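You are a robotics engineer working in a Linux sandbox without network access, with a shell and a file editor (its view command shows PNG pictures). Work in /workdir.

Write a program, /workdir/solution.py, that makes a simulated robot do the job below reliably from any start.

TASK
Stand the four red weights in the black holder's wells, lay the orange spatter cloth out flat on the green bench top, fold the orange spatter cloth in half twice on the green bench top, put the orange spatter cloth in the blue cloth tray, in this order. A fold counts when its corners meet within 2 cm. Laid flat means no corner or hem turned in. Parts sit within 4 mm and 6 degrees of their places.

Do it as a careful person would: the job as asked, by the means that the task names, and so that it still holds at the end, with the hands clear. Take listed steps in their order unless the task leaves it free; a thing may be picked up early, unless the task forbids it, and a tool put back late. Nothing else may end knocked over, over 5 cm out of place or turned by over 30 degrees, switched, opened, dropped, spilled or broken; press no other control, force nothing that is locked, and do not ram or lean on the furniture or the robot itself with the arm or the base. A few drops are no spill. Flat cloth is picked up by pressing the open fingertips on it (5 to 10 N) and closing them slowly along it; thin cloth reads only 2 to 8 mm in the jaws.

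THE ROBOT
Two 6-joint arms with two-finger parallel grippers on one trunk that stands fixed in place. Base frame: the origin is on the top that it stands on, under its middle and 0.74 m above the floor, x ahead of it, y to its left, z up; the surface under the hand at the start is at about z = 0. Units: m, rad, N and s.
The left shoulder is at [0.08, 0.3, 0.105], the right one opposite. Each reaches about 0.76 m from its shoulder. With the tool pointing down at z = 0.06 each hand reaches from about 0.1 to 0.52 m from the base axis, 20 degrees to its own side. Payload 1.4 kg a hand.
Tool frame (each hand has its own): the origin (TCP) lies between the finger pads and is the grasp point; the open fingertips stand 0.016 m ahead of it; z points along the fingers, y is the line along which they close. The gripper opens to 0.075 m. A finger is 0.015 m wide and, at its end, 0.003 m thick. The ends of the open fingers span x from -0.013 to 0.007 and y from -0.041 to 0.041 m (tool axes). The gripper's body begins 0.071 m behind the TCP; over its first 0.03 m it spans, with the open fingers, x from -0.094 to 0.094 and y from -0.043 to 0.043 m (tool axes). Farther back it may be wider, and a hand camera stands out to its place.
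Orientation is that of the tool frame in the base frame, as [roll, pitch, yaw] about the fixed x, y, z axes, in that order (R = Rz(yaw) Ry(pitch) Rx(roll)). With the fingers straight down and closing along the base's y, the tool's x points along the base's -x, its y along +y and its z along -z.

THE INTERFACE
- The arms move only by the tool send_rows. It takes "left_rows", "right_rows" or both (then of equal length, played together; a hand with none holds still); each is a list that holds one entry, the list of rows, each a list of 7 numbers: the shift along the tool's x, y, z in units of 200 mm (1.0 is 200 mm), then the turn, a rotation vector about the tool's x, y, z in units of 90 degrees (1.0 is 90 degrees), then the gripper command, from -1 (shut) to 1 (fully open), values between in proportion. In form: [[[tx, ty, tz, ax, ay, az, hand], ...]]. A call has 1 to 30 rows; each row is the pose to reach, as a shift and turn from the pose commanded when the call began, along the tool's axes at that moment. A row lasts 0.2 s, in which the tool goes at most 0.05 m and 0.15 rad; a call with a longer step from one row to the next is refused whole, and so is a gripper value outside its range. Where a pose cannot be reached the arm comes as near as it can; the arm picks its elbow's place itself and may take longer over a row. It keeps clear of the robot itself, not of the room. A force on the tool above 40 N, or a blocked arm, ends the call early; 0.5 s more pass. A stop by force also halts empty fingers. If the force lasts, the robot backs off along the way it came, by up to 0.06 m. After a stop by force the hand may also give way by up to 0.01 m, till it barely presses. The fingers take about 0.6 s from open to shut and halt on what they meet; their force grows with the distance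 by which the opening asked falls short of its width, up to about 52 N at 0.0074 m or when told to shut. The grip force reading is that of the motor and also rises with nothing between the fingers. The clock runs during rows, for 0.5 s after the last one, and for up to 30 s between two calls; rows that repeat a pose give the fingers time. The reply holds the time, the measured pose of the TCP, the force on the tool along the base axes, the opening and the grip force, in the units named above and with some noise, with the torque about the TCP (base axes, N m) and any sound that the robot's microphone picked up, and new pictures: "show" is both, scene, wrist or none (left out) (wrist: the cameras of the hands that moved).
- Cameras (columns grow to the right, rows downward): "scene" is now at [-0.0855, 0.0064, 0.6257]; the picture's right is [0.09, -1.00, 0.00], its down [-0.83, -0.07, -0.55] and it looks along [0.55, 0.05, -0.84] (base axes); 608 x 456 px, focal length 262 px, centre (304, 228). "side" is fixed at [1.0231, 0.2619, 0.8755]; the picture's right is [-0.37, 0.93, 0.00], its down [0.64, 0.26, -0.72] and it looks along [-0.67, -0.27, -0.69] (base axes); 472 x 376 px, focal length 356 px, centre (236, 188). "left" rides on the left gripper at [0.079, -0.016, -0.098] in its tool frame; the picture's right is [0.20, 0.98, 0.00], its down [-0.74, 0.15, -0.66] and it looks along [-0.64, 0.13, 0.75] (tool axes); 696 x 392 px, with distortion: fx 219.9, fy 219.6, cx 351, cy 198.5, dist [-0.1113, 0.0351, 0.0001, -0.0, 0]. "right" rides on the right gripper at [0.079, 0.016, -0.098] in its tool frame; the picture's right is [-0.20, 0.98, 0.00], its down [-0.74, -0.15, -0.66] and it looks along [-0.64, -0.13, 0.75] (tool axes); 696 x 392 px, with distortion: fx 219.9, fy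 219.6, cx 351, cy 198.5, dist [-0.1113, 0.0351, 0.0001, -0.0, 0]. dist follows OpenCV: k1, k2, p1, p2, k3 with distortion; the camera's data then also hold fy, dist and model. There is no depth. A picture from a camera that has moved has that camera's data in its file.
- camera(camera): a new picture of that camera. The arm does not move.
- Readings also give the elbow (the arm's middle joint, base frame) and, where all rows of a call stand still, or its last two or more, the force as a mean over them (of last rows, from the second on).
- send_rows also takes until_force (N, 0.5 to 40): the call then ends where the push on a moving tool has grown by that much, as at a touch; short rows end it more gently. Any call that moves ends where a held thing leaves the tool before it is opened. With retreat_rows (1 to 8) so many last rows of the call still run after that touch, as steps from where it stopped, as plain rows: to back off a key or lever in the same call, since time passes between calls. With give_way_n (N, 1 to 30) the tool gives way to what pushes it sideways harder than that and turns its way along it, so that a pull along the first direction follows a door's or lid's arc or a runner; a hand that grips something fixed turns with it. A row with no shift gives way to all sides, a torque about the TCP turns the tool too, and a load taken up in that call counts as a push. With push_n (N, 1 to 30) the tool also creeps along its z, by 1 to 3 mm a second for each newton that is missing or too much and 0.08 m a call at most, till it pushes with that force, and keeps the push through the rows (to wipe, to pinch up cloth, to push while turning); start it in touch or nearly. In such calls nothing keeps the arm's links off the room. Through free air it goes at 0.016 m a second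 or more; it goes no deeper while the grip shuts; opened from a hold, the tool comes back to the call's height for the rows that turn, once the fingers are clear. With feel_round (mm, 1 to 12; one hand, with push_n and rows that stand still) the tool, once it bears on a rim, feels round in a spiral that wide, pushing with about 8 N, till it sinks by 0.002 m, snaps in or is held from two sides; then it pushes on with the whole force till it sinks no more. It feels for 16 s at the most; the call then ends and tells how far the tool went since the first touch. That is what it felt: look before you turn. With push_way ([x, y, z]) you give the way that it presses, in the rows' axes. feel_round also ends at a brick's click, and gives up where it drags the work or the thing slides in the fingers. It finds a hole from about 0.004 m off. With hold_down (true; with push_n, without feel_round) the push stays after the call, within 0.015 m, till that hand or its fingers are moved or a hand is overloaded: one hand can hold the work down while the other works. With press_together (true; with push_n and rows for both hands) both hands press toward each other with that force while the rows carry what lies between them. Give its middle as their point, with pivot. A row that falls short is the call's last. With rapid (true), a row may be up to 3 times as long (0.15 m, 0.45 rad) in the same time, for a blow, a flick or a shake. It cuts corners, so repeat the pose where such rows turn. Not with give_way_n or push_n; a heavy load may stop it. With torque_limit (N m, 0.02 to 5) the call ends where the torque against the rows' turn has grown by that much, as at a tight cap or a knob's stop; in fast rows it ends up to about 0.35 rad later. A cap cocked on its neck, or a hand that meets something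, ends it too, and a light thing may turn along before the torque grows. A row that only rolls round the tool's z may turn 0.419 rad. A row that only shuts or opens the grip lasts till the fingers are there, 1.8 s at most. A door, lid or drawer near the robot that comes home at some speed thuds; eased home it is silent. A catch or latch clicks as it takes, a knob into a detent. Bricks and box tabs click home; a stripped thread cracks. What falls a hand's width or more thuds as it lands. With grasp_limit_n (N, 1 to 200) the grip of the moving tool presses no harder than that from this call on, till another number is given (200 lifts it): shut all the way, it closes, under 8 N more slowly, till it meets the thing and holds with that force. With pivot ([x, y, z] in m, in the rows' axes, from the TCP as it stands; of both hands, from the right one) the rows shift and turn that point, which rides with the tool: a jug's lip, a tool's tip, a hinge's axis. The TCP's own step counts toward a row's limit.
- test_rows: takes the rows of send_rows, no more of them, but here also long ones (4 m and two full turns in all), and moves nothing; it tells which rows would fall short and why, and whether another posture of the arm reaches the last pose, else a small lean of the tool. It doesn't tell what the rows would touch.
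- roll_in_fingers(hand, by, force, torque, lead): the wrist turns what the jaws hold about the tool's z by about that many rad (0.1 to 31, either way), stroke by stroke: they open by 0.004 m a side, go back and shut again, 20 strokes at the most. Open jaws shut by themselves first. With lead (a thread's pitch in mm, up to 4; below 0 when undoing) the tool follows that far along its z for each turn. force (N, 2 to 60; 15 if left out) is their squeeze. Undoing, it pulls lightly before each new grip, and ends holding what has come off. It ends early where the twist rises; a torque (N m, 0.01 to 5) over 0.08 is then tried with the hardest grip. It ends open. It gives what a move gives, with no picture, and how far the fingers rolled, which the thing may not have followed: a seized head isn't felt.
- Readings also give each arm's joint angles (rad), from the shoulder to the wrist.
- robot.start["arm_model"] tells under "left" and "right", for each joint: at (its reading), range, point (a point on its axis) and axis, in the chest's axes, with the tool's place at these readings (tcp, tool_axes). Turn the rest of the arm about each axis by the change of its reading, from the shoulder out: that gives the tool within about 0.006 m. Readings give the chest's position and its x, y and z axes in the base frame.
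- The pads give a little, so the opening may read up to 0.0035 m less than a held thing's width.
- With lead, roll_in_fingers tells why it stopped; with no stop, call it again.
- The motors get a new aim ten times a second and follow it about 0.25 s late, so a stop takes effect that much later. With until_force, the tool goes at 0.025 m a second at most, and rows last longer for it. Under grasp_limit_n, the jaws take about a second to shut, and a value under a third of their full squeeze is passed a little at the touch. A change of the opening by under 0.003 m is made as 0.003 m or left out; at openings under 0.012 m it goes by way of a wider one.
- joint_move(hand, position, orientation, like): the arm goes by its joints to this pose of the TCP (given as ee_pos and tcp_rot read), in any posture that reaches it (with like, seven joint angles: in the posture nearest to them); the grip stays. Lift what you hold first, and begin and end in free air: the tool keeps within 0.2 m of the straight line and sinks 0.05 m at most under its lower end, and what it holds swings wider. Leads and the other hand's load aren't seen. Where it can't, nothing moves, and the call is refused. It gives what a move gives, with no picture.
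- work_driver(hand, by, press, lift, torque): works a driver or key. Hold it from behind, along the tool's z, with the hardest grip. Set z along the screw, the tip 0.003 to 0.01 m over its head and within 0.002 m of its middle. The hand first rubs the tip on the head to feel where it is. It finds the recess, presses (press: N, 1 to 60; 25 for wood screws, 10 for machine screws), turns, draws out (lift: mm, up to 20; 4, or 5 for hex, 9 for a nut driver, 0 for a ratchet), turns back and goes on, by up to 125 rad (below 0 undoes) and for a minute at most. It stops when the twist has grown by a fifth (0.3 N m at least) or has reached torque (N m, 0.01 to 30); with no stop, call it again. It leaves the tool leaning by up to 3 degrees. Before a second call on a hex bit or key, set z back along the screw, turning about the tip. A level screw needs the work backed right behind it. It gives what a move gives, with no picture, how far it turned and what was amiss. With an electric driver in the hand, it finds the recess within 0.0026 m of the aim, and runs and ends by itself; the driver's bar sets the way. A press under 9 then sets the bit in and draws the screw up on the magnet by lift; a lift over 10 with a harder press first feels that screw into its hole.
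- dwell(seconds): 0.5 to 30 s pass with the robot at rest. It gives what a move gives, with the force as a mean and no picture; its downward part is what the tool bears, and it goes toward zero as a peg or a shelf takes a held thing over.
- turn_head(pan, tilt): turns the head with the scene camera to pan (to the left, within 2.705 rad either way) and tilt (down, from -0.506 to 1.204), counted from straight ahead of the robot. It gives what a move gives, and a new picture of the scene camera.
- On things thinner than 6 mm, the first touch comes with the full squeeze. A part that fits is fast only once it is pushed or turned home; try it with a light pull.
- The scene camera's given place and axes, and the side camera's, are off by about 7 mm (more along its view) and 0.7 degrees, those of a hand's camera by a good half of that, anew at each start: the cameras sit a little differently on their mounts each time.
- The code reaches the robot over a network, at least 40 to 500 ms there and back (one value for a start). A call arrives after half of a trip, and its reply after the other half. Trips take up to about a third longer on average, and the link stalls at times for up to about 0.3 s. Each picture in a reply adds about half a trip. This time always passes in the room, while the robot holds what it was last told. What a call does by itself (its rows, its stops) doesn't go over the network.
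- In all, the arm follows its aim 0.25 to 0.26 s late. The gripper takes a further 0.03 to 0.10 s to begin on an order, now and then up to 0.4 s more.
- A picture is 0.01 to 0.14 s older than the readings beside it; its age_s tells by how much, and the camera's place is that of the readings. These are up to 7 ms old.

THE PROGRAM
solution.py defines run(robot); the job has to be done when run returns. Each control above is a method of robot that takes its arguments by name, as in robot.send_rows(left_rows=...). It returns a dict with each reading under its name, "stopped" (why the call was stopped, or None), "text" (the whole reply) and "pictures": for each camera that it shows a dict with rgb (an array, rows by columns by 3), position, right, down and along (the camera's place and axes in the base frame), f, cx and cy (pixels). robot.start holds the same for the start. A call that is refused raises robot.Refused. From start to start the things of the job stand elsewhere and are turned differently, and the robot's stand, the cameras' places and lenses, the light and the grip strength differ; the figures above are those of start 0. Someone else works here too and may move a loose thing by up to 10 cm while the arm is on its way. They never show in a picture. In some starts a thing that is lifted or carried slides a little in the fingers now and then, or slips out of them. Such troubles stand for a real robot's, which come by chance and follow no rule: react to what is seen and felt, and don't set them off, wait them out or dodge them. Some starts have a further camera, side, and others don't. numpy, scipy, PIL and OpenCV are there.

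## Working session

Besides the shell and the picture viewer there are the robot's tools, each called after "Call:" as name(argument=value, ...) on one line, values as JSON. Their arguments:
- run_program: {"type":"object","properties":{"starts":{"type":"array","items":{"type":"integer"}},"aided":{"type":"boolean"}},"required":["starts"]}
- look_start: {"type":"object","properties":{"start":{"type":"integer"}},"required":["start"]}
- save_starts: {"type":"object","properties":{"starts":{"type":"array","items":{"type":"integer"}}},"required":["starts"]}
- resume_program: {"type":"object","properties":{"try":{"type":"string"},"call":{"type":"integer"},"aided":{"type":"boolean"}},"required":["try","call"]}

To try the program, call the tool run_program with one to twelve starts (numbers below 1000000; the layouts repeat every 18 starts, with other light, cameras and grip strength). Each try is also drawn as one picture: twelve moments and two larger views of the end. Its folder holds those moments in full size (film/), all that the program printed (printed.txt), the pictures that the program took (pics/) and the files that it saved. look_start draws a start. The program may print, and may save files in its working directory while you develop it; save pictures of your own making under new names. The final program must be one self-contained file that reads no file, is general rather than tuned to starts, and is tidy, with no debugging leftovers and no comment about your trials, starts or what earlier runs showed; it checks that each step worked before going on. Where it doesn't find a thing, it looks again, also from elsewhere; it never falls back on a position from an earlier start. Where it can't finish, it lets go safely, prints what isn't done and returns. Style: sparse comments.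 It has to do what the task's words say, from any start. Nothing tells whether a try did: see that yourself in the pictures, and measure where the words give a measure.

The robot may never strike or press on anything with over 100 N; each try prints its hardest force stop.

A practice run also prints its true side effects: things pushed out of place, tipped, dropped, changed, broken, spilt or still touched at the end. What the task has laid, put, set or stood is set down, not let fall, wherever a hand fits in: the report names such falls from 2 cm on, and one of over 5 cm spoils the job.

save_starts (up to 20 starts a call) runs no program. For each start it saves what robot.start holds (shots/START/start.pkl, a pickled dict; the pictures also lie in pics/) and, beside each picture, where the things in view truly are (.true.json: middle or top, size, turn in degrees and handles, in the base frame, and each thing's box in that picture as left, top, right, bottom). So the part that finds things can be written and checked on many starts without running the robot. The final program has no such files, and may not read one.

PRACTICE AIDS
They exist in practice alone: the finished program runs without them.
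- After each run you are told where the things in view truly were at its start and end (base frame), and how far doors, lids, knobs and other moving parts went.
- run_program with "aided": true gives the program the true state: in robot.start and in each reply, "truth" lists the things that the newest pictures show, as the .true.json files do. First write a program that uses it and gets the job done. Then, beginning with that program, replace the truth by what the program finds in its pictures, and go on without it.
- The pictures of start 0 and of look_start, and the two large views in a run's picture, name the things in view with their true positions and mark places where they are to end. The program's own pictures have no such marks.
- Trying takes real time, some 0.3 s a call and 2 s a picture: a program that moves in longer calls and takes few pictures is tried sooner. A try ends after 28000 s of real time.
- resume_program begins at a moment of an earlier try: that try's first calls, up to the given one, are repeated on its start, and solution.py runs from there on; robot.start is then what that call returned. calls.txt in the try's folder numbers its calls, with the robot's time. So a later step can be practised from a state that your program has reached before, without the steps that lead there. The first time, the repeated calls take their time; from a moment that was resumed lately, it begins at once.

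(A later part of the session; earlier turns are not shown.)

```bash
cd /workdir; cat src/6_cloth.py
```

```text
# ---------------------------------------------------------------- the cloth

HALF, NEARLY_OPEN = CLOTH_SIDE / 2, .55 * CLOTH_SIDE ** 2
WHOLE_RANGE = CLOTH_SIDE - .016, CLOTH_SIDE + .018
FOLDED_RANGE, PACKET_RANGE = (HALF - .035, HALF + .014), (HALF - .04, HALF + .025)
ONE_RIDGE = .0028  # a pinch that is thicker holds more than one layer

Grip = namedtuple('Grip', 'cost tip inward offset axes')


class Cloth:
    """Spreads, folds and stows the cloth; a picture after each step decides what comes next."""

    def __init__(self, rig, bench):
        self.rig, self.bench, self.hands = rig, bench, Hands(rig)
        self.folds = 0
        self.hem_tries = self.shifts = self.turned_corners = self.mishaps = 0
        self.missed, self.closed_side = [], np.pi

    def put_away(self):
        for _ in range(40):
            self.rig.park(*self.rig.arms)
            view, patch = self.find()
            sheet = Sheet(view, patch)
            if self.folds == 2 and self.is_stowed(patch, sheet):
                return
            try:
                self.advance(patch, sheet)
                self.mishaps = 0
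            except Stopped:
                self.mishaps += 1
                self.set_down()
        raise Unfinished('the cloth does not lie folded twice in the tray')

    def find(self):
        for heading in (None, 1., 1.9):
            if heading:
                self.rig.park(*self.rig.arms, heading=heading)
            view = self.bench.survey()
            for arm in self.rig.arms:
                arm.obstacles = self.bench.obstacles
            patch = Patch(view)
            if patch.area > .004:
                return view, patch
        raise Unfinished('the cloth is not to be seen on the bench')

    def is_stowed(self, patch, sheet):
        return outside(self.bench.tray, TRAY.top[0], patch.rim).max() < .004 and sheet.measures(PACKET_RANGE, PACKET_RANGE, .02)

    def advance(self, patch, sheet):
        if self.mishaps >= 4:
            self.folds = self.shifts = self.mishaps = 0
            self.spread(patch)
        elif sheet.measures(WHOLE_RANGE, WHOLE_RANGE, .016):
            self.folds = 0
            if not self.shift(sheet) and not self.fold(sheet):
                self.spread(patch)
        elif self.folds and sheet.is_about(FOLDED_RANGE, WHOLE_RANGE, .018):
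            self.folds = 1
            if not self.turn_strip(sheet):
                self.fold(sheet)
        elif self.folds == 2 and sheet.measures(FOLDED_RANGE, FOLDED_RANGE, .022):
            if not self.line_up(sheet):
                self.stow(sheet)
        elif self.overhangs(patch) and self.shifts < 2:
            self.shifts += 1
            self.draw_back(patch)
        else:
            self.folds = self.shifts = 0
            self.spread(patch)

    def set_down(self):
        """After a mishap, lays what is still held back on the bench."""
        rig, hands = self.rig, self.hands
        held = [arm for arm in rig.arms if hands.holds(arm)]
        aloft = any(arm.pose[0][2] > .07 or arm.pose[0][0] > self.bench.edge for arm in held)
        keeper = max(held, key=lambda arm: -abs(arm.base[1] - self.place[1])) if aloft else None
        others = [arm for arm in rig.arms if arm is not keeper]
        rig.rise(*others)
        if keeper:
            rig.park(*others)
            hands.roll[keeper] = np.clip(-keeper.q[5] * keeper.axes[5] @ keeper.tcp_axes[:, 2], -1.6, 1.6)
            try:
                hands.carry({keeper: (at(self.place + [.08, 0], .42), None)},
                            {keeper: (np.array([.24, self.place[1] + .04 * keeper.side, .035]), None)}, pace=.03)
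                hands.let_go(keeper)
            except Stopped:
                rig.rise(keeper)
        rig.park(*rig.arms)

    @property
    def place(self):
        """Where the middle of the flat cloth belongs."""
        return np.array([self.bench.edge - HALF - .025, np.clip(0., *self.bench.lane(HALF + .035))])

    def shift(self, sheet):
        """Slides the flat cloth to its place, unless it is there or will not come nearer."""
        off = norm(sheet.corners - square(self.place, 0., CLOTH_SIDE)).max()
        tight = self.bench.room(sheet.corners) < 0 or sheet.corners[:, 0].max() > self.bench.edge - .004
        if off < (.02 if tight else .045) or self.shifts >= 2:
            self.shifts = 0
            return False
        self.shifts += 1
        self.draw(at(sheet.centre, sheet.yaw), at(self.place, 0.))
        return True

    def draw(self, pose, goal):
        """Both hands press on near the hem that goes first."""
        way = 1 if goal[0] > pose[0] + .01 else -1
        spots = np.array([(way * (HALF - inset), aside) for inset in (.05, .075, .1, .13) for aside in (.11, .06, .16)])
        self.hands.slide({arm: self.hands.stroke(arm, np.array([pose, goal]), spots * [1, arm.side]) for arm in self.rig.arms})

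    # -------- spreading

    def spread(self, patch):
        """Two neighbouring corners come by way of two opposite ones: the lowest point of a hanging cloth is a corner."""
        hands, (x, y) = self.hands, self.place
        hem = self.hem_corners(patch) if self.hem_tries < 3 else None
        self.hem_tries = self.hem_tries + 1 if hem else 0
        if hem:
            self.take(hem)
        else:
            arm = self.take_tip(patch)
            for _ in range(4):
                self.take_far_end(arm)
                span = hands.stretch(x, y, .34)
                if span > 1.16 * CLOTH_SIDE:
                    break
                hands.let_go(arm)
                self.rig.park(arm)
                arm = self.rig.other(arm)
            else:
                raise Stopped('opposite corners were not found')
            self.take_apex(min(span - .005, .495))
        span = hands.stretch(x - .02, y, .42)
        if not .72 * CLOTH_SIDE < span < 1.07 * CLOTH_SIDE:
            raise Stopped('these are not neighbouring corners')
        self.lay_out(span - .005)

    def grip_near(self, arm, tip, inward, flat):
        """The best pinch at a tip. A flat corner creases best alongside a hem; after a miss the other way is tried."""
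        misses = sum(norm(tip - other) < .03 for other in self.missed)
        flat, deeper, options = flat != misses % 2, .005 * min(3, misses), []
        for twist in np.pi * arm.side * np.array((.25, .75) if flat else (0., 1.)):
            ridge = np.sign(np.cos(twist)) * towards(bearing(inward) + twist)
            offset = (.041 + deeper) * inward - .012 * ridge if flat else (.035 + deeper) * inward
            cost, axes = self.hands.stance(arm, tip + offset, bearing(inward) + twist, .15 if flat else .6)
            fingers = tip + offset + np.outer([-.03, 0, .03], across(ridge))
            walls = min(outside(self.bench.holder, HOLDER.top[0], fingers).min(), self.bench.edge + .005 - fingers[:, 0].max(),
                        np.abs(outside(self.bench.tray, TRAY.top[0] - .006, fingers)).min())
            options.append(Grip(cost + 3 * (walls < .004) + 2 * misses, tip, inward, offset, axes))
        return min(options, key=lambda grip: grip.cost)

    def hem_corners(self, patch):
        """The far corners of a cloth that lies nearly open, or else its near ones."""
        options = []
        for ahead in (1, -1) if patch.area > NEARLY_OPEN else ():
            tips = {arm: patch.rim[np.argmax(patch.rim @ [ahead, arm.side])] for arm in self.rig.arms}
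            span = norm(np.subtract(*tips.values()))
            if -.025 < span - CLOTH_SIDE < .03:
                grips = {arm: self.grip_near(arm, tip, patch.inward(tip), True) for arm, tip in tips.items()}
                liking = ahead * (-1 if self.hem_tries == 2 else 1)
                options.append((20 * abs(span - CLOTH_SIDE) - liking + sum(grip.cost for grip in grips.values()), grips))
        cost, grips = min(options, key=lambda option: option[0], default=(np.inf, None))
        return grips if cost < 3.5 else None

    def take_tip(self, patch):
        middle = patch.points.mean(0)
        tips = sorted(((fill - 2 * norm(tip - middle), tip, patch.inward(tip)) for tip, fill in patch.tips()),
                      key=lambda option: option[0])[:5] + [(1., middle, towards(0.))]
        options = [(rank + .08 * (arm is self.bench.holder_arm), arm, self.grip_near(arm, tip, inward, patch.area > NEARLY_OPEN))
                   for rank, tip, inward in tips for arm in self.rig.arms]
        _, arm, grip = min(options, key=lambda option: option[0] + .15 * option[2].cost)
        self.take({arm: grip})
        return arm

    def take(self, grips, jaw=.04, thickest=.02):
        """Pinches just inside each tip, as the hand's own picture shows it."""
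        hands = self.hands
        self.missed += [grip.tip for grip in grips.values()]
        if any(grip.axes is None for grip in grips.values()):
            raise Stopped('out of reach')
        poses = {arm: (grip.tip + grip.offset, grip.axes) for arm, grip in grips.items()}
        for arm, view in hands.hover(poses).items():
            grip = grips[arm]
            patch = Patch(view, grip.tip, (.11, .11))
            if not len(patch.points) or norm(patch.points - poses[arm][0]).min() > .02:
                raise Stopped('the cloth is not where it was')
            tips = [tip for tip, _ in patch.tips() if norm(tip - grip.tip) < .03 and patch.inward(tip) @ grip.inward > .5]
            if tips:
                tip = min(tips, key=lambda tip: norm(tip - grip.tip))
                change = bearing(patch.inward(tip)) - bearing(grip.inward)
                poses[arm] = tip + turn(UP * change)[:2, :2] @ grip.offset, grip.axes
            hands.twist[arm] = bearing(-grip.axes[:, 0]) - bearing(grip.inward)
        hands.pinch(poses, jaw, widths=(.0003, thickest))
        del self.missed[-len(grips):]

    def take_second(self, arm, tip, patch, flat, *pinch):
        """Takes a tip while the other hand holds on; tells whether that worked."""
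        rig = self.rig
        try:
            self.take({arm: self.grip_near(arm, tip, patch.inward(tip), flat)}, *pinch)
            return True
        except Stopped:
            self.hands.confirm([rig.other(arm)])
            if arm.adrift or arm.goal[0][2] < .1:
                rig.rise(arm)
                rig.park(arm)
            return False

    def take_far_end(self, arm):
        """Lets the cloth hang from one hand and draws it out along the bench; the other hand takes its end."""
        hands, length = self.hands, .55
        x = self.bench.edge - .04 * (arm is self.bench.tray_arm)
        top = np.array([x - .17, np.clip(self.place[1], -.04, .07) - .1 * arm.side, .52])
        hands.carry({arm: (at(.7 * arm.goal[0] + .3 * top, .22), None)})
        for attempt in range(4):
            end = np.array([x - .08, top[1] + .95 * length * arm.side, .33 * length])
            hands.carry({arm: (top, None)}, rest=4)
            hands.carry({arm: (at(top, .93 * length), None)}, {arm: (end, -arm.side * np.pi / 2)}, rest=1)
            patch = Patch(self.rig.look())
            rim = patch.rim[(end[1] - patch.rim[:, 1]) * arm.side > .18]
            if len(rim):
                tip = rim[np.argmax(norm(rim - end[:2]))]
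                if self.take_second(self.rig.other(arm), tip, patch, attempt % 2):
                    return
            length = np.clip(norm(at(tip, 0) - end) if len(rim) else 0., .34, .55)
        raise Stopped('no second corner could be taken')

    def take_apex(self, span):
        """Draws the doubled triangle in over the bench's edge; one hand lets go and takes the upper corner at its apex."""
        hands, edge, y = self.hands, self.bench.edge, self.place[1]
        arm = min(self.rig.arms, key=lambda arm: abs(arm.base[1] - y + .03))
        y = np.clip(y, -.1, .14) - .02 * arm.side
        hands.carry_both([(edge - .03, .33), (edge + .035, .28), (edge + .035, .19)], y, span, pace=.03, rest=2)
        hands.carry_both([(edge - .06, .12), (.25, .1)], y, span, pace=.03)
        hands.carry({arm: (np.array([.23, y + .11 * arm.side, .04]), None)})
        hands.let_go(arm)
        self.rig.park(arm)
        for jaw in .04, .03, .024, .03:
            patch = Patch(self.rig.look())
            rim = patch.rim[(np.abs(patch.rim[:, 1] - y) < .2) & (norm(patch.rim - self.rig.other(arm).goal[0][:2]) > .22)]
            if len(rim) and self.take_second(arm, rim[np.argmax(rim[:, 0])], patch, True, jaw, ONE_RIDGE):
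                return
        raise Stopped('the third corner could not be taken')

    def lay_out(self, span):
        """Swings the lower hem in and lays the cloth away from it, so that the held corners drop over the bench's edge."""
        hands, edge, y = self.hands, self.bench.edge, self.place[1]
        x = max(edge - .335, .24)
        swing = [(x + .08, .435), (x + .04, .44), (x, .44), (x, .41), (x + .02, .37)]
        for attempt in range(3):
            down = np.linspace((x + .05, .33), (edge - .01, .08), 11), np.linspace((edge, .065), (edge + .07 - .02 * attempt, .035), 4)
            hands.carry_both([(x + .12, .435)], y, span, .7, pace=.025, rest=4)
            hands.carry_both(np.vstack([swing, *down]), y, span, .7, pace=.06, rapid=True, rest=1)
            patch = Patch(self.rig.look(), (edge - .25, y), (.24, .35))
            if patch.area > .25 * CLOTH_SIDE ** 2:
                hem = self.near_hem(patch, y)
                if hem.max() < edge - .285 or attempt and np.median(hem) < edge - .265 and patch.area > .5 * CLOTH_SIDE ** 2:
                    return hands.let_go(*self.rig.arms)
        raise Stopped('the cloth has not opened')

    @staticmethod
    def near_hem(patch, y):
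        return np.array([patch.points[np.abs(patch.points[:, 1] - y - aside) < .004, 0].min(initial=1.)
                         for aside in np.linspace(-.12, .12, 13)])

    def overhangs(self, patch):
        at_edge = patch.rim[patch.rim[:, 0] > self.bench.edge - .008, 1]
        return patch.area > .4 * CLOTH_SIDE ** 2 and len(at_edge) > 0 and np.ptp(at_edge) > .2

    def draw_back(self, patch):
        y = np.percentile(patch.points[:, 1], [3, 97]).mean()
        self.draw(np.array([np.percentile(self.near_hem(patch, y), 70) + HALF, y, 0.]), at(self.place - [.015, 0], 0.))

    # -------- folding: lifted by its middle line, the cloth hangs with its corners together

    def fold(self, sheet):
        """Folds the cloth across its yaw, unless the hands' pictures show a corner turned in."""
        hands, grips = self.hands, {}
        least = hands.least_lean(sheet.widths.mean())
        for arm in self.rig.arms:
            point = self.side_middle(arm, sheet)
            grips[arm] = point, hands.upright(arm, point, sheet.yaw - arm.side * np.pi / 2, least)
        views = hands.hover({arm: (point + [0, .012 * arm.side], R) for arm, (point, R) in grips.items()})
        for arm, (point, R) in grips.items():
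            grips[arm] = point - [1.2, 1.] * sheet.drift(views[arm], self.bench.boxes), R
        if not self.folds and max(sheet.turned_in(views[arm], k + arm.side + 1)
                                  for arm in views for k in (0, 1)) > .0125 + .002 * self.turned_corners:
            self.turned_corners += 1
            return False
        hands.pinch(grips, OPEN, (15.,) if self.folds else (40.,), tries=3)
        left, right = (grips[arm][0] for arm in self.rig.arms)
        span, middle = norm(left - right) + .01, (left + right) / 2
        hands.together(hands.abreast(at(middle + [.02, 0], .12), sheet.yaw, span, 0., .02),
                       hands.abreast(at(middle + [.05, 0], .27), 0., span, .3))
        self.folds, self.closed_side = self.folds + 1, np.pi
        self.lay_fold(span, middle[1])
        return True

    @staticmethod
    def side_middle(arm, sheet):
        right, left = sheet.corners[:2].mean(0), sheet.corners[2:].mean(0)
        middle, bow = (left, sheet.bows[2]) if arm.side > 0 else (right, sheet.bows[0])
        return middle + arm.side * (.018 - bow) * unit(right - left) - [.0025, 0]

    def lay_fold(self, span, y):
        """Draws the hanging halves in over the bench's edge, which keeps their hems from turning under."""
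        hands, edge = self.hands, self.bench.edge

        def steps(*path):
            return [hands.abreast([edge + x, y, z], 0., span, tilt, pace) for x, z, tilt, pace in path]

        hands.together(*steps((-.075, .27, .5, .03), (.035, .25, .7, .03), (.04, .13, .7, .03)), rest=2)
        hands.together(*steps((-.025, .05, .7, .02), (-.115, .035, .6, .02), (-.235, .025, .5, .02), (-.265, .02, .5, .01)), rest=1)
        away = steps((-.295, .028, .5, .008), (-.295, .07, .5, .04))
        self.rig.move({arm: [Step(jaw=arm.width * 2.5 + .01), *(step[arm] for step in away)] for arm in self.rig.arms}, rest=0)

    def turn_strip(self, sheet):
        """Turns the strip lengthwise, unless it lies so; the hands then stand abreast for the second fold too."""
        rig, hands, bench = self.rig, self.hands, self.bench
        axis = (sheet.yaw + np.pi / 2 * (sheet.widths[0] > sheet.depths[0])) % np.pi
        if np.sin(axis) < .2 + .1 * self.shifts and sheet.corners[:, 0].max() < bench.edge + .005 * self.shifts:
            self.shifts = 0
            return False
        self.shifts += 1
        options, shares = [], np.linspace(0, 1, 9)[:, None]
        for far, ahead, aside in itertools.product(rig.arms, (0., .03), (0., .025, -.025)):
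            start = at(sheet.centre, axis - np.pi * (far is rig.right))
            goal = np.array([self.place[0], np.clip(-.05 * far.side, *bench.lane(HALF / 2 + .035, .1)), 0.])
            path = start + shares * (goal - start) + np.sin(np.pi * shares) * [ahead, aside, 0]
            room = min(bench.room(cloth_outline(square(pose, pose[2], (CLOTH_SIDE, HALF)))[1][:, :2]) for pose in path[1:])
            options.append((abs(start[2]) + ahead + abs(aside) - 30 * min(room, .008) + 30 * goal[1] * far.side, far, path))
        for _, far, path in sorted(options, key=lambda option: option[0]):
            strokes = {far: hands.stroke(far, path, [(.12, 0.), (.1, 0.), (.08, 0.)]),
                       rig.other(far): hands.stroke(rig.other(far), path, [(-.13, 0.), (-.11, 0.), (-.09, 0.)], .4)}
            if all(strokes.values()):
                break
        hands.slide(strokes)
        return True

    # -------- into the tray

    @property
    def way_in(self):
        return nearest_side(self.bench.tray[2], self.bench.tray_arm.side * np.pi / 2)

    def line_up(self, sheet):
        """Turns and slides the packet till its last fold faces the tray squarely, unless it does."""
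        arm, way = self.bench.tray_arm, towards(self.way_in)
        self.closed_side = nearest_side(sheet.yaw, self.closed_side)
        angle = wrap(self.way_in - self.closed_side)
        goal = self.bench.tray[:2] - .3 * way
        goal[0] = np.clip(goal[0], .29, self.bench.edge - .15)
        if abs(angle) < .2 and abs((goal - sheet.centre) @ across(way)) < .05 or self.shifts >= 3:
            self.shifts = 0
            return False
        self.shifts += 1
        path = np.linspace(at(sheet.centre, 0.), at(goal, angle), 5)
        self.hands.slide({arm: self.hands.stroke(arm, path, [(0., 0.)])}, OPEN)
        self.closed_side += angle
        return True

    def stow(self, sheet):
        """Pinches all layers at the leading side and trails them over the rim; tilted fingers keep that side from rolling under."""
        rig, hands, bench, arm = self.rig, self.hands, self.bench, self.bench.tray_arm

        def step(point, way, height, tilt=0., pace=.02):
            upright = hands.upright(arm, point, bearing(way) - arm.side * np.pi / 2)
            options = [turn(at(across(way), 0) * -less) @ upright for less in np.linspace(tilt, 0, 6)]
            R = next((R for R in options if arm.reaches(hands.touching(point, R, height), R)), upright)
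            return Step(hands.touching(point, R, height), R, press=0., pace=pace)

        lead = towards(self.closed_side)
        point = sheet.centre + (np.sort((sheet.corners - sheet.centre) @ lead)[2:].mean() - .052) * lead
        R = step(point, lead, 0.).R
        view = hands.hover({arm: (point, R)}, .06)[arm]
        point = point - sheet.drift(view, bench.boxes)
        hands.pinch({arm: (point, R)}, OPEN, (20.,), widths=(.004, .03))
        bench.survey()
        way = towards(self.way_in)
        path = (-.21, .055, .6), (-.09, .05, .6), (-.025, .03, .6), (.03, .014, .6, .012), (.042, .006, 0., .006)
        rig.go(arm, step(point + .02 * lead, lead, .035, .3, .01),
               *(step(bench.tray[:2] + ahead * way, way, *rest) for ahead, *rest in path), Step(press=7., rows=2))
        hands.confirm([arm])
        end = arm.goal[0] + at(.034 * way, 0)
        rig.go(arm, Step(end, jaw=OPEN, rows=10), Step(press=0.), Step(end + .06 * UP, pace=.015))
```

```bash
cd /workdir; cat src/2_vision.py src/2_vision_cloth.py; cat dev/t_tips2.py
```

```text
# ---------------------------------------------------------------- pictures

class View:
    """A picture with its colour classes and its camera's corrected pose."""

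    def __init__(self, picture, arm=None):
        self.rgb = picture['rgb']
        self.focal = np.array([picture['f'], picture.get('fy', picture['f'])])
        self.centre = np.array([picture['cx'], picture['cy']]) - .5
        self.bend = picture.get('dist', (0., 0.))[:2]
        if arm:
            self.q = arm.q
            self.mount(arm)
        else:
            self.place = np.array(picture['position'])
            self.axes = Rotation.from_matrix([picture[k] for k in ('right', 'down', 'along')]).as_matrix()
        self.classify()

    def classify(self):
        """Colours are balanced on the bench's green; at a glancing angle the cloth looks pale."""
        r, g, b = cv2.GaussianBlur(self.rgb.astype(np.float32), (0, 0), .7).transpose(2, 0, 1)
        warm, cold, level = (r - g) / (r + g + 10), (b - g) / (b + g + 10), 90.
        bench = (warm < -.07) & (cold < .03) & (g > 30)
        if bench.sum() > 3000:
            warm, cold, level = warm - np.median(warm[bench]) - .13, cold - np.median(cold[bench]) - .095, np.median(g[bench])
        green, red = (warm < -.08) & (cold < .08), (warm > .35) & (cold > -.17)
        pale = (warm > .08) & (cold < -.4 * warm) & (r > 1.3 * level) & (cv2.dilate(red.astype(np.uint8), np.ones((9, 9))) == 0)
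        grey, dim = (np.abs(warm) < .1) & (np.abs(cold) < .17), green & (g < .5 * level)
        self.masks = {'green': green, 'bench': green & ~dim, 'blue': (warm < -.1) & (cold > .12), 'red': red, 'grey': grey,
                      'orange': (warm > .14) & (cold < -.17) | pale, 'black': grey & (r + g + b < 390) | dim,
                      'ground': (warm < -.04) | (warm < .06) & (g > level)}
        self.contrast = {'blue': g - b, 'red': g - r, 'orange': g - r, 'grey': g - r, 'black': 1.7 * g - r}

    def mount(self, arm, error=None):
        self.hand = p, R = arm.true(self.q, error)[:2]
        self.place, self.axes = p + R @ arm.lens_place, arm.lens_turn @ R.T

    def corrected(self, error):
        view = object.__new__(View)
        view.__dict__.update(self.__dict__)
        view.place, view.axes = self.place + error[3:] @ self.axes, turn(error[:3]) @ self.axes
        return view

    def project(self, points):
        local = (points - self.place) @ self.axes.T
        flat = local[..., :2] / np.maximum(local[..., 2:], 1e-3)
        r2 = (flat ** 2).sum(-1, keepdims=True)
        return flat * (1 + self.bend[0] * r2 + self.bend[1] * r2 ** 2) * self.focal + self.centre

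    def rays(self, pixels):
        flat = seen = (pixels - self.centre) / self.focal
        for _ in range(10):
            r2 = (flat ** 2).sum(-1, keepdims=True)
            flat = seen / (1 + self.bend[0] * r2 + self.bend[1] * r2 ** 2)
        return np.concatenate([flat, np.ones_like(flat[..., :1])], -1) @ self.axes

    def on_level(self, pixels, z=0.):
        rays = self.rays(pixels)
        return (self.place + rays * (z - self.place[2]) / np.minimum(rays[..., 2:], -1e-3))[..., :2]

    def blobs(self, colour, least):
        count, labels, stats, _ = cv2.connectedComponentsWithStats(self.masks[colour].astype(np.uint8))
        return [np.argwhere(labels == k)[:, ::-1] for k in range(1, count) if stats[k, cv2.CC_STAT_AREA] >= least]


class Chart:
    """A picture seen from above, on one level."""

    def __init__(self, view, z=0., cell=.005, low=(-.1, -.85), high=(.8, .85)):
        self.view, self.low, self.cell = view, np.array(low), cell
        x, y = (np.arange(a, b, cell) for a, b in zip(low, high))
        points = np.stack(np.broadcast_arrays(x[None], y[:, None], z), -1)
        self.pixels = np.clip(view.project(points), -9999, 9999).astype(np.float32)

    def __getitem__(self, colour):
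        return cv2.remap(self.view.masks[colour].astype(np.float32), self.pixels, None, cv2.INTER_LINEAR)

    def points(self, cells):
        return self.low + self.cell * np.asarray(cells)

    def cells(self, points):
        return (points - self.low) / self.cell

    def room(self, free, points):
        """How far the points lie inside a mask."""
        mask = np.pad(free[1:-1, 1:-1].astype(np.uint8), 1)
        return self.cell * sample(cv2.distanceTransform(mask, cv2.DIST_L2, 5), self.cells(points))


def sample(image, pixels):
    return map_coordinates(image.astype(np.float32), [pixels[..., 1], pixels[..., 0]], order=1)


Box = namedtuple('Box', 'colour top foot height')
HOLDER = Box('black', np.array([.1435, .1435]), np.array([.1435, .1435]), .017)
TRAY = Box('blue', np.array([.281, .281]), np.array([.274, .274]), .026)
PLATE = Box('grey', np.array([.07, .198]), np.array([.07, .198]), .002)
WELL_PITCH, WELL_FLOOR = .073, .005
DISC_RADIUS, DISC_HEIGHT, KNOB_HEIGHT, KNOB_WIDTH = .02, .012, .043, .021
WEIGHT_PARTS = ((-.006, .0205), (.006, .0205), (.01, .009)), ((.02, .0105), (.04, .0105))  # heights and radii
CLOTH_SIDE = .41
RED_BLEED = .8  # pixels by which red spreads beyond its edges


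def wells_of(holder):
    return square(holder, holder[2], WELL_PITCH)


def box_outline(box, pose, eye, level=0.):
    """Colour, points and anticlockwise tangents of a box's outline as seen from the eye."""
    points, tangents = [], []
    for k in range(4):
        out = towards(pose[2] + k * np.pi / 2)
        beyond = (eye[:2] - pose[:2]) @ out - box.top[k % 2] / 2
        shows_foot = beyond * box.height / (eye[2] - box.height) > (box.top - box.foot)[k % 2] / 2
        size, z = (box.foot, 0.) if shows_foot else (box.top, box.height)
        along = np.linspace(-.42, .42, 20)[:, None] * size[1 - k % 2] * across(out)
        points.append(np.c_[pose[:2] + out * size[k % 2] / 2 + along, np.full(20, z + level)])
        tangents.append(np.tile(at(across(out), 0), (20, 1)))
    return box.colour, np.vstack(points), np.vstack(tangents)


def disc_outline(foot, eye, sunk=False):
    low, high = np.linspace(-1.3, 1.3, 15), np.linspace(1.75, 2.2, 3)
    rim = towards(bearing(eye - foot) + np.r_[low, high, -high]).T
    points = np.c_[DISC_RADIUS * rim, np.r_[np.full(15, sunk * DISC_HEIGHT), np.full(6, DISC_HEIGHT)]]
    return 'red', foot + points, np.c_[across(rim), np.zeros(len(rim))]


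def cloth_outline(corners, bows=np.zeros(4), shares=np.linspace(.04, .96, 30)):
    hems = np.roll(corners, -1, 0) - corners
    bulges = np.sin(np.pi * shares)[:, None] * (bows[:, None] * across(unit(hems)))[:, None]
    points = (corners[:, None] + shares[:, None] * hems[:, None] - bulges).reshape(-1, 2)
    tangents = np.repeat(unit(hems), len(shares), 0)
    return 'orange', np.c_[points, np.full(len(points), .002)], np.c_[tangents, np.zeros(len(points))]


def outline_pixels(view, outline):
    pixels = view.project(outline[1])
    return pixels, across(unit(view.project(outline[1] + 1e-4 * outline[2]) - pixels))


def borders(view, colour):
    return view.masks[colour], ~view.masks['red'] if colour == 'red' else view.masks['ground' if colour == 'orange' else 'bench']


def best_shift(view, outline, reach):
    pixels, normals = outline_pixels(view, outline)
    steps = np.arange(-reach, reach + 1, 2)
    shifts = np.array(list(itertools.product(steps, steps)))
    inside, outside = borders(view, outline[0])
    score = sum((sample(inside, pixels + shifts[:, None] - d * normals)
                 * sample(outside, pixels + shifts[:, None] + d * normals)).sum(1) for d in (4, 8))
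    return shifts[np.argmax(score - .05 * norm(shifts))]


def find_edges(view, outline, reach, shift=0):
    pixels, normals = outline_pixels(view, outline)
    pixels = pixels + shift
    steps = np.arange(-reach - 3, reach + 3.01, .5)
    lines = pixels[:, None] + steps[None, :, None] * normals[:, None]
    inside, outside = (sample(mask, lines) > .7 for mask in borders(view, outline[0]))
    profile = sample(view.contrast[outline[0]], lines)
    slope = profile[:, 2:] - profile[:, :-2]
    valid = slope[:, 5:-5] * inside[:, :-12] * outside[:, 12:]
    near = valid.argmax(1)[:, None] + 5 + np.arange(-4, 5)
    weight = np.maximum(np.take_along_axis(slope, near, 1), 0) ** 2 + 1e-9
    offset = (weight * steps[1:-1][near]).sum(1) / weight.sum(1) - RED_BLEED * (outline[0] == 'red')
    limits = np.array(view.rgb.shape[1::-1]) - 1
    seen = ((lines[:, [0, -1]] > 0) & (lines[:, [0, -1]] < limits)).all((1, 2))
    return pixels + offset[:, None] * normals, normals, seen & (valid.max(1) > 2)


def fit_outlines(sights, guess, spread, reaches, search=0):
    """Fits the numbers that sights(x) turns into (view, outline) pairs; also counts each outline's matches."""
    x = guess = np.array(guess, float)
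    for reach in reaches:
        found = [find_edges(view, outline, reach, best_shift(view, outline, search) if search else 0)
                 for view, outline in sights(x)]
        search, soft = 0, max(.4, reach / 3)

        def misses(x):
            return [((view.project(outline[1]) - pixels) * normals).sum(1)[good]
                    for (view, outline), (pixels, normals, good) in zip(sights(x), found)]

        def cost(z):
            miss = np.concatenate(misses(guess + z * spread))
            return np.r_[np.sign(miss) * soft * np.sqrt(np.log1p((miss / (soft * stretch)) ** 2)) * stretch, .6 * z]

        for stretch in (10, 1) if reach > 6 else (1,):
            x = guess + spread * least_squares(cost, (x - guess) / spread, max_nfev=8).x
    return x, [int((np.abs(miss) < max(1.2, .4 * reaches[-1])).sum()) for miss in misses(x)]


def find_box(view, box):
    """Rough pose of a square thing on the bench, or None."""
    chart = Chart(view, box.height / 2)
    inside, green = chart[box.colour], chart['green']
    half, best = box.top[0] / 2, (0, None)
    steps = np.arange(-int(1.6 * half / chart.cell), int(1.6 * half / chart.cell) + 1) * chart.cell
    for yaw in np.arange(-np.pi / 4, np.pi / 4, .07):
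        x, y = np.meshgrid(steps, steps)
        out = np.maximum(np.abs(x * np.cos(yaw) + y * np.sin(yaw)), np.abs(y * np.cos(yaw) - x * np.sin(yaw))) - half
        core, ring = (out < 0) * 1., ((out > .002) & (out < .022)) * 1.
        filled = cv2.filter2D(inside, -1, core / core.sum()) - 2 * cv2.filter2D(green, -1, core / core.sum())
        score = np.maximum(filled, 0) * cv2.filter2D(green, -1, ring / ring.sum())
        if score.max() > best[0]:
            best = score.max(), np.r_[chart.points(np.unravel_index(score.argmax(), score.shape)[::-1]), yaw]
    return best[1] if best[0] > .15 else None


def posture_of(view, xy, ground):
    """The middle of a fallen weight's disc and its axis, by the silhouette that fits best."""
    blob = min(view.blobs('red', 120), key=lambda blob: norm(view.on_level(blob.mean(0), .015) - xy))
    origin, ring = np.round(blob.mean(0)) - 80, towards(np.arange(0, 2 * np.pi, .3)).T
    red, bare = (cv2.getRectSubPix(view.masks[colour].astype(np.uint8), (161, 161), (origin + 80).tolist()) > 0
                 for colour in ('red', 'bench'))

    def silhouette(points):
        hull = cv2.convexHull(np.round(16 * (view.project(points) - origin)).astype(np.int32))
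        return cv2.fillConvexPoly(np.zeros(red.shape, np.uint8), hull, 1, shift=4) > 0

    options = []
    for tilt, heading in [(0., 0.), *itertools.product((.4, .9, 1.5, 1.88, 2.35), np.arange(0, 2 * np.pi, .16))]:
        axes = turn(tilt * at(across(towards(heading)), 0)).T
        parts = [np.vstack([height * axes[2] + radius * ring @ axes[:2] for height, radius in part]) for part in WEIGHT_PARTS]
        z = ground - np.vstack(parts)[:, 2].min()
        centre = at(view.on_level(blob.mean(0), z), z)
        for _ in range(2):
            disc, knob = (silhouette(centre + part) for part in parts)
            disc &= ~(knob & (axes[2] @ (view.place - centre) > 0))
            score = (disc & red).sum() / (disc | red).sum() - .3 * bare[knob].mean()
            shift = blob.mean(0) - origin - np.argwhere(disc).mean(0)[::-1]
            centre = at(view.on_level(view.project(centre) + shift, z), z)
        options.append((score, centre, axes[2]))
    return max(options, key=lambda option: option[0])[1:]


def find_fingertip(view, expected):
    """The pixel of a fingertip in front of a plain coloured ground, or None."""
    x, y = np.round(expected).astype(int) - 26
    patch = cv2.GaussianBlur(view.rgb[y:y + 56, x:x + 52].astype(np.float32), (0, 0), .8)
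    chroma = patch - patch.mean(2, keepdims=True)
    contrast = chroma @ unit(np.median(chroma[:30].reshape(-1, 3), 0))
    ground, finger = np.percentile(contrast, 60), np.percentile(contrast[-10:], 8)
    if ground - finger < 7:
        return None
    mask = cv2.resize(contrast, None, fx=4, fy=4, interpolation=cv2.INTER_CUBIC) < (ground + finger) / 2
    _, labels, stats, _ = cv2.connectedComponentsWithStats(mask.astype(np.uint8))
    rows, columns = np.nonzero(labels == 1 + stats[1:, cv2.CC_STAT_AREA].argmax())
    top = rows.min()
    if top < 12 or top > 175 or not (14 < (rows == top + 16).sum() < 56 and (rows == top + 48).sum() < 95):
        return None
    return np.array([x + (columns[rows < top + 6].mean() - 1.5) / 4, y + (top - 1.5) / 4])


class Patch:
    """The cloth's silhouette on one level, as far as a picture shows it."""

    def __init__(self, view, centre=(.35, 0.), half=(.45, .8), z=.002):
        self.chart = chart = Chart(view, z, .002, np.subtract(centre, half), np.add(centre, half))
        count, labels, stats, _ = cv2.connectedComponentsWithStats((chart['orange'] > .5).astype(np.uint8))
        areas = stats[:, cv2.CC_STAT_AREA] * (np.arange(count) > 0)
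        self.mask = (areas >= max(.15 * areas.max(), 40))[labels].astype(np.uint8)
        self.points = chart.points(np.argwhere(self.mask)[:, ::-1])
        self.area = len(self.points) * chart.cell ** 2
        contours = cv2.findContours(self.mask, cv2.RETR_EXTERNAL, cv2.CHAIN_APPROX_NONE)[0]
        self.cells = np.vstack([np.zeros((0, 1, 2), int), *contours])[:, 0]
        self.rim = chart.points(self.cells)

    def inward(self, point, radius=.045):
        return unit(self.points[norm(self.points - point) < radius].mean(0) - point)

    def tips(self):
        """The points that stick out, each with the share of cloth round it: a quarter at a right angle."""
        x, y = self.cells.T
        fills = []
        for size in (21, 41):
            disc = cv2.getStructuringElement(cv2.MORPH_ELLIPSE, (size, size)).astype(np.float32)
            fills.append(cv2.filter2D(self.mask.astype(np.float32), -1, disc / disc.sum())[y, x])
        fill, tips = np.mean(fills, 0), []
        for k in np.argsort(fill):
            if fill[k] < .42 and fill[k] <= fill[norm(self.rim - self.rim[k]) < .025].min() and all(
                    norm(self.rim[k] - tip) > .025 for tip, _ in tips):
                tips.append((self.rim[k], fill[k]))
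        return tips


class Sheet:
    """The cloth as a quadrilateral with bowed hems; its depth runs along its yaw, its width across."""

    def __init__(self, view, patch):
        centre, size, angle = cv2.minAreaRect(patch.rim.astype(np.float32))
        quarters = round(angle / 90)
        box = square(np.array(centre), np.radians(angle - 90 * quarters), size[::-1] if quarters % 2 else size)
        x = fit_outlines(lambda x: [(view, cloth_outline(x[:8].reshape(4, 2), x[8:]))], np.r_[box.ravel(), np.zeros(4)],
                         np.repeat([.01, .006], [8, 4]), (5, 3, 2))[0]
        self.corners, self.bows = corners, bows = x[:8].reshape(4, 2), x[8:]
        hems = np.roll(corners, -1, 0) - corners
        self.depths, self.widths = norm(hems[::2]), norm(hems[1::2])
        self.centre, self.yaw = corners.mean(0), bearing(hems[0] - hems[2] - across(hems[1] - hems[3]))
        outline = cloth_outline(corners, bows, np.linspace(0, 1, 100))[1][:, :2]
        gaps = norm(outline[:, None] - patch.rim)
        rounding = .008 * (norm(outline[:, None] - corners).min(1) < .02)
        self.flaw = max(gaps.min(0).max(), (gaps.min(1) - rounding).max(), np.abs(bows).max())

    def measures(self, depth, width, flaw):
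        return (self.flaw < flaw and depth[0] < self.depths.min() and self.depths.max() < depth[1]
                and width[0] < self.widths.min() and self.widths.max() < width[1])

    def is_about(self, short, long, flaw):
        return self.measures(short, long, flaw) or self.measures(long, short, flaw)

    def turned_in(self, view, k):
        """How much is missing of a corner's right angle, in a hand's picture."""
        corner = self.corners[k]
        rim = (Patch(view, corner, (.09, .09)).rim - corner) @ np.linalg.inv(unit(corner - self.corners[[k - 1, k - 3]]))
        if not len(rim):
            return np.inf
        rim = rim[norm(rim - rim[rim.sum(1).argmax()]) < .045]
        return (rim.max(0).sum() - rim.sum(1).max()) / np.sqrt(2)

    def drift(self, view, boxes):
        """How far the fingertips truly lie from where they are reckoned to be, by their hand's picture."""
        outlines = [cloth_outline(self.corners, self.bows)] + [box_outline(box, pose, view.place) for box, pose in boxes]
        x, counts = fit_outlines(lambda x: [(view.corrected(x), outline) for outline in outlines], np.zeros(6),
                                 np.repeat([.015, .012], 3), (20, 10, 6))
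        seen, tip = view.corrected(x), view.hand[0] + TIP * view.hand[1][:, 2]
        drift = (seen.place + view.axes @ (tip - view.place) @ seen.axes - tip)[:2]
        if counts[0] < 20 or norm(drift) > .035:
            raise Stopped('the cloth is not where it was')
        return drift
from t_tips import *
def toe_in(view, expected, way):
    ahead, aside = np.arange(-.036, .03, .001), np.arange(-.024, .025, .002)
    points = expected + ahead[None, :, None] * way + aside[:, None, None] * across(way)
    pixels = view.project(np.concatenate([points, np.full(points.shape[:2] + (1,), .002)], -1))
    red, cloth, bench = (sample(image, pixels) for image in (view.rgb[..., 0], view.masks['orange'], view.masks['green']))
    if cloth[:, :8].mean() < .3: return None
    level = (np.median(red[cloth > .9]) + np.percentile(red, 15)) / 2
    first = np.clip((red < level).argmax(1), 6, len(ahead) - 9)
    lines = np.arange(len(aside))
    good = (cloth[lines, first - 6] > .5) & (cloth[lines, first + 8] + bench[lines, first + 8] < .5) & (red[lines, first] < level)
    a, b = red[lines, first - 1], red[lines, first]
    reach = np.where(good, ahead[first] - .001 * np.clip((level - b) / np.maximum(a - b, 1e-3), 0, 1), 1.)
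    tip = np.convolve(reach, np.ones(3) / 3, 'valid').min()
    if tip > .02: return None
    return tip * way + aside[reach < tip + .003].mean() * across(way)
if __name__=='__main__':
  rows=[]
  for pat in sys.argv[1:]:
    for d,L,i,e,v,P in pressed(pat):
        i0=max(k for k in range(i) if 'extra' in L.log[k]); i1=[k for k in range(i,len(L.log)) if 'extra' in L.log[k]]
        if not i1: continue
        tc=lambda k:np.array([t for t in L.log[k]['reply']['truth'] if 'spatter' in t['name']][0]['own_corners'])
        C0,C1=tc(i0),tc(i1[0]); v0=L.view(i0,'scene'); s=Sheet(v0,Patch(v0)); way=towards(s.yaw)
        near=np.argsort(C0[:,0])[:2]; far=np.argsort(C0[:,0])[2:]; near=near[np.argsort(-C0[near,1])]; far=far[np.argsort(-C0[far,1])]
        two=s.widths.mean()<.3; out=[]; dr=[]
        for a,(p,R) in P.items():
            c=(p+R@[.001-.006*np.clip(R[2,0]/.08,-1,1),0,TIP])[:2]; w=unit(R[:2,1])*np.sign(R[0,1])
            m=toe_in(v,c-.0405*w,w)
            if m is None: out.append(np.nan); dr.append(None); continue
            mid=(s.corners[2:] if a=='left' else s.corners[:2]).mean(0)
            out.append(2000*(c+m-mid)@way); dr.append(np.round(1000*m).astype(int).tolist())
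        E=np.round(1000*(C1[near]-C1[far])[:,:2]).astype(int)
        err=np.round(1000*(s.centre-C0[:,:2].mean(0)),1) if not two else ''
        print(d[-14:-9]+d[-3:],e['n'],'F2' if two else 'F1','predicted',np.round(out),'end',E.tolist(),'drift',dr,err)
        if not two: rows+=list(zip(out,E[:,0]))
  r=np.array(rows); r=r[np.isfinite(r).all(1)]; dd=r[:,1]-r[:,0]; print(np.median(dd),1.48*np.median(np.abs(dd-np.median(dd))),dd.std())
```

```bash
cd /workdir; cat dev/e_all.py dev/trace.py dev/sum.py dev/t_folds.py dev/build.sh dev/ed.py; cat dev/t_tips.py
```

```text
trace(Weights, 'fetch', 'seat', 'check', 'set_aside', 'search', 'straighten', 'pull_out')
trace(Cloth, 'set_down', 'shift', 'draw', 'spread', 'hem_corners', 'take_tip', 'take', 'take_far_end', 'take_apex', 'lay_out', 'fold', 'turn_strip', 'lay_fold', 'stow', 'draw_back', 'line_up')
trace(Hands, 'stretch', 'let_go', 'slide')
_sinit = Stopped.__init__
def _si(self, *a): _sinit(self, *a); dbg('!! Stopped', *a)
Stopped.__init__ = _si
def _found(self, r):
    tag('find f%d' % self.folds)
    _LOG[-1]['extra'] = dict(edge=self.bench.edge, folds=self.folds, holder=self.bench.holder, tray=self.bench.tray)
    c, o = tcloth()
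    if c is not None:
        d = norm(c[:, None] - c)
        dbg('   TRUE', np.round(c, 3).tolist(), o, 'gaps', np.round(np.sort(d[np.triu_indices(4, 1)]) * 1000).astype(int))
after(Cloth, 'find', _found)
after(Sheet, '__init__', lambda s, r, v, p: dbg('   SHEET c', s.centre, 'yaw %.2f' % s.yaw, 'd', s.depths, 'w', s.widths, 'flaw %.4f' % s.flaw, 'area %.3f' % (p.area / CLOTH_SIDE ** 2)))
after(Hands, 'stretch', lambda s, r, *a: snap(s.rig, 'stretch %.3f' % r))
after(Hands, 'hover', lambda s, r, *a: tag('hover'))
def _pinched(self, arms):
    dbg('   held', [(a.name, round(a.width, 4)) for a in arms])
before(Hands, 'confirm', _pinched)
def _grips(self, grips, *a, **k):
    c, o = tcloth()
    for arm, (p, R) in grips.items():
        dbg('   PINCH', arm.name, p, 'head %.2f' % bearing(-R[:, 0]), 'z', R[:, 2], '' if c is None else np.round(norm(c[:, :2] - p), 3))
before(Hands, 'pinch', _grips)
_lk = Rig.look
def _look(self, arm=None):
    import sys
    r = _lk(self, arm); n = sys._getframe(1).f_code.co_name
    if n != 'survey':
        tag(n); c, o = tcloth()
        if c is not None: dbg('   true', n, np.round(c, 3).tolist())
    return r
Rig.look = _look
after(Bench, 'calibrate', lambda b, r: dbg('CAL holder', b.holder, 'tray', b.tray, 'edge', b.edge, [(a.name, np.round(np.degrees(a.error[:6]), 1).tolist()) for a in b.rig.arms]))
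after(Weights, 'stand_all', lambda w, r: dbg('WEIGHTS', [np.round(t['centre'], 4).tolist() for t in truth('weight')], w.bench.wells.round(4).tolist()))
_n = [0]
def _limit(self, *a):
    _n[0] += 1
    if _n[0] > LIMIT or _T['t'] > TMAX: raise Unfinished('debug limit')
before(Cloth, 'advance', _limit)
LIMIT = 30; TMAX = 720
after(Cloth, 'lay_out', lambda *a: 0)
_nh = Cloth.near_hem
def _near(patch, y):
    h = _nh(patch, y); dbg('   hem', np.round(h * 1000).astype(int), 'area %.2f' % (patch.area / CLOTH_SIDE ** 2)); return h
Cloth.near_hem = staticmethod(_near)
_dr = Sheet.drift
def _drift(self, view, boxes):
    try: alt = _dr(self, view, [])
    except Stopped: alt = None
    r = _dr(self, view, boxes); dbg('   DRIFT', r, 'cloth only', alt, 'hand', view.hand[0]); return r
Sheet.drift = _drift
after(Sheet, 'turned_in', lambda s, r, v, k: dbg('   TURNED', k, round(1000 * r)))
def _caller(names):
    import sys
    f = sys._getframe()
    while f:
        if f.f_code.co_name in names: return f.f_code.co_name
        f = f.f_back
def _touched(self, r, grips, *a):
    for arm, (p, R) in grips.items():
        q, Q = arm.pose; dbg('   PRESSED', arm.name, 'miss', np.round(1000 * (p - (q + self.toe(Q))[:2]), 1), 'aim shift', np.round(1000 * (r[arm][0] - p), 1))
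    if _caller(('fold',)): snap(self.rig, 'pressed')
after(Hands, 'press_on', _touched)
def _pinch_done(self, r, *a, **k):
    if _caller(('fold', 'stow')): snap(self.rig, 'pinched')
after(Hands, 'pinch', _pinch_done)
before(Cloth, 'lay_fold', lambda s, *a: snap(s.rig, 'hanging'))
def _resumed_run(robot):
    rig, bench = resumed(robot); cloth = Cloth(rig, bench); cloth.folds = _STATE['extra'].get('folds', 0)
    for a in rig.arms: a.adrift = False
    global TMAX; TMAX += _T['t']
    cloth.put_away(); print('Done.')
run = guarded(_resumed_run if '_STATE' in globals() else run)
def trace(cls, *names):
    def fmt(x):
        if isinstance(x, View): return 'view'
        if isinstance(x, Arm): return x.name
        if isinstance(x, (list, tuple)): return '[' + ' '.join(fmt(y) for y in x[:6]) + ']'
        if isinstance(x, np.ndarray): return str(x) if x.size <= 12 else 'arr%s' % (x.shape,)
        if isinstance(x, float): return '%.4g' % x
        return '.' if isinstance(x, (Sheet, Patch, dict)) else str(x)[:60]
    for name in names:
        def make(f, name):
            def g(self, *a, **k):
                dbg('>', name, fmt(a), k or '')
                r = f(self, *a, **k)
                if r is not None: dbg('<', name, fmt(r))
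                return r
            return g
        setattr(cls, name, make(getattr(cls, name), name))
_f = fit_outlines
def fit_outlines(*a, **k):
    x, c = _f(*a, **k); dbg('  fit', x, c); return x, c
_rec = Rig.rise
def _recover(self, *a, **k):
    import sys; dbg('RECOVER', sys.exc_info()[1]); return _rec(self, *a, **k)
Rig.rise = _recover
"""one line per cloth round"""
import sys,re,glob
for d in sorted(sum((glob.glob('/workdir/runs/'+a) for a in sys.argv[1:]),[]),key=lambda d:int(d.split('start')[-1])):
    out=[];cur=None
    for l in open(d+'/dbg.txt'):
        m=re.match(r'\[(\d+) (\d+)\]\s+(.*)',l)
        if not m: continue
        n,t,s=m.groups()
        if s.startswith('SHEET'):
            f=[float(x) for x in re.findall(r'-?\d*\.\d*',s)]
            cur=['%s/%ss'%(n,t),'d%d/%d w%d/%d f%d a%d'%(*[1000*x for x in f[3:8]],100*f[8])+tr]; out.append(cur)
        elif s.startswith('TRUE'):
            g=re.findall(r'\d+',s.split('gaps')[1]); tr=' (%s %s)'%(g[0],g[1]) if int(g[1])<100 else ''
            if int(g[3])<60: tr=' (%s..%s)'%(g[0],g[-1])
            if int(g[-1])<100: tr=' (max %s)'%g[-1]
        elif cur is None: continue
        elif s.startswith('> '):
            k=s.split()[1]
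            if k in('take_tip','take_far_end','take_apex','lay_out','fold_once','fold_again','fold','stow','draw_back','slide','line_up','turn_strip'): cur.append({'take_tip':'tip','take_far_end':'end','take_apex':'apex','lay_out':'LAY','fold_once':'F1','fold_again':'F2','draw_back':'back'}.get(k,k))
        elif s.startswith('< hem_corners'): cur.append('hem')
        elif s.startswith('< stretch'): cur.append('%.2f'%float(s.split()[2]))
        elif s.startswith('hem'):
            h=[int(x) for x in re.findall(r'\d+',s.split(']')[0])]; cur.append('[%d-%d]'%(min(h),max(h)))
        elif s.startswith('!! Stopped out of reach') and cur[-1].startswith('!out'): pass
        elif s.startswith('!! Stopped'): cur.append('!'+s[11:75].replace('stopped in row','row').replace('the force on the tool passed its limit at 40 N','FORCE').split('(the r')[0]+'!')
    print('==',d[-11:])
    for o in out: print(' '.join(o))
"""per fold: where the fingers pinched relative to the true corners, and the outcome"""
import sys,re,glob,ast
import numpy as np
np.set_printoptions(suppress=True,linewidth=220)
for d in sorted(sum((glob.glob('/workdir/runs/'+a) for a in sys.argv[1:]),[]),key=lambda d:int(d.split('start')[-1])):
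    L=open(d+'/dbg.txt').read().split('\n'); on=False
    for l in L:
        m=re.match(r'\[(\d+) (\d+)\]\s+(.*)',l)
        if not m: continue
        n,t,s=m.groups()
        if s.startswith('TRUE'):
            C=np.array(ast.literal_eval(s[5:s.index(']]')+2]))
            if on and 'pressed' in S:
                D=np.linalg.norm(C0[:,None,:2]-C0[None,:,:2],axis=-1); g=np.sort(D[np.triu_indices(4,1)])
                near=np.argsort(C0[:,0])[:2]; far=np.argsort(C0[:,0])[2:]
                near=near[np.argsort(-C0[near,1])]; far=far[np.argsort(-C0[far,1])]
                two=g[0]<.1
                print(d[-3:],n0,'F2' if two else 'F1','diag %d'%(1000*(g[5]-g[4])) if not two else '', 'aim near-far',[int(1000*(np.mean(p[near] if two else p[near[i]])-np.mean(p[far] if two else p[far[i]]))) for i,p in enumerate(P)],'miss',M,'drift',DR,'held',H)
                for k in ('pressed','pinched','hanging'):
                    if k in S and k!='pressed':
                        c=S[k]; print('      ',k,'near moved',np.round(1000*(c-C0)[near,:2]).astype(int).tolist(),'far moved',np.round(1000*(c-C0)[far,:2]).astype(int).tolist()) if k=='pinched' else print('      ',k,'near-far',np.round(1000*(c[near]-c[far])).astype(int).tolist())
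                print('       end near-far',np.round(1000*(C[near]-C[far])[:,:2]).astype(int).tolist())
            on=False; C0=C; n0=n
        elif s.startswith('> fold'): on=True; P=[]; M=[]; S={}; H=None; DR=[]
        elif not on: continue
        elif s.startswith('PINCH'): P.append(np.array([float(x) for x in s.split('[')[-1].strip(']').split()]))
        elif s.startswith('PRESSED'): M.append([round(float(x)) for x in s.split('[')[1].split(']')[0].split()])
        elif s.startswith('DRIFT'): DR.append([round(1000*float(x)) for x in s.split('[')[1].split(']')[0].split()])
        elif s.startswith('held') and H is None: H=re.findall(r'0\.\d+',s)
        elif s.startswith('true '): S[s.split()[1]]=np.array(ast.literal_eval(s[s.index('[['):s.index(']]')+2]))
#!/bin/bash
cd /workdir; cat src/*.py > dev/sol.py
if [ -n "$1" ]; then cat src/*.py dev/debug.py "$@" > solution.py; else cat src/*.py > solution.py; fi
python3 -m py_compile solution.py && date
def edit(p, *pairs):
    p='/workdir/'+p; s=open(p).read()
    for a,b in pairs:
        assert s.count(a)==1,(p,a,s.count(a)); s=s.replace(a,b)
    open(p,'w').write(s)
def between(p, a, b, new):
    p='/workdir/'+p; s=open(p).read(); i=s.index(a); j=s.index(b,i) if b else len(s)
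    open(p,'w').write(s[:i]+new+s[j:])
from off import *
def pressed(pattern):
    for d in sorted(glob.glob('/workdir/runs/'+pattern)):
        L=Log(d)
        for i,e in enumerate(L.log):
            if 'pressed' in e.get('tag','') and 'scene' in e['reply'].get('pictures',{}):
                v=L.view(i,'scene'); P={}
                for a in L.rig.arms:
                    a.error=e['arms'][a.name]['error']; a.q=e['arms'][a.name]['q']; P[a.name]=a.pose
                yield d,L,i,e,v,P
if __name__=='__main__':
    ims=[]
    for d,L,i,e,v,P in pressed(sys.argv[1]):
        for a,(p,R) in P.items():
            tips=np.array([[x,y,TIP] for y in(-.0385,.0385) for x in(-.005,.0065)])@R.T+p
            u=v.project(tips); c=u[np.argsort(tips[:,0])[:2]].mean(0); k=6; S=200
            M=np.array([[k,0,S/2-k*c[0]],[0,k,S*.65-k*c[1]]]); im=cv2.warpAffine(v.rgb,M,(S,S),flags=cv2.INTER_CUBIC)
            im=np.clip(im*(170/max(np.percentile(im[...,0],80),60)),0,255).astype(np.uint8)
            for q in u*k+M[:,2]: cv2.circle(im,tuple(q.astype(int)),2,(0,255,255),-1)
            ims.append(label(im,'%s %d %s'%(d[-3:],e['n'],a[0])))
    sheet(ims,10)
```

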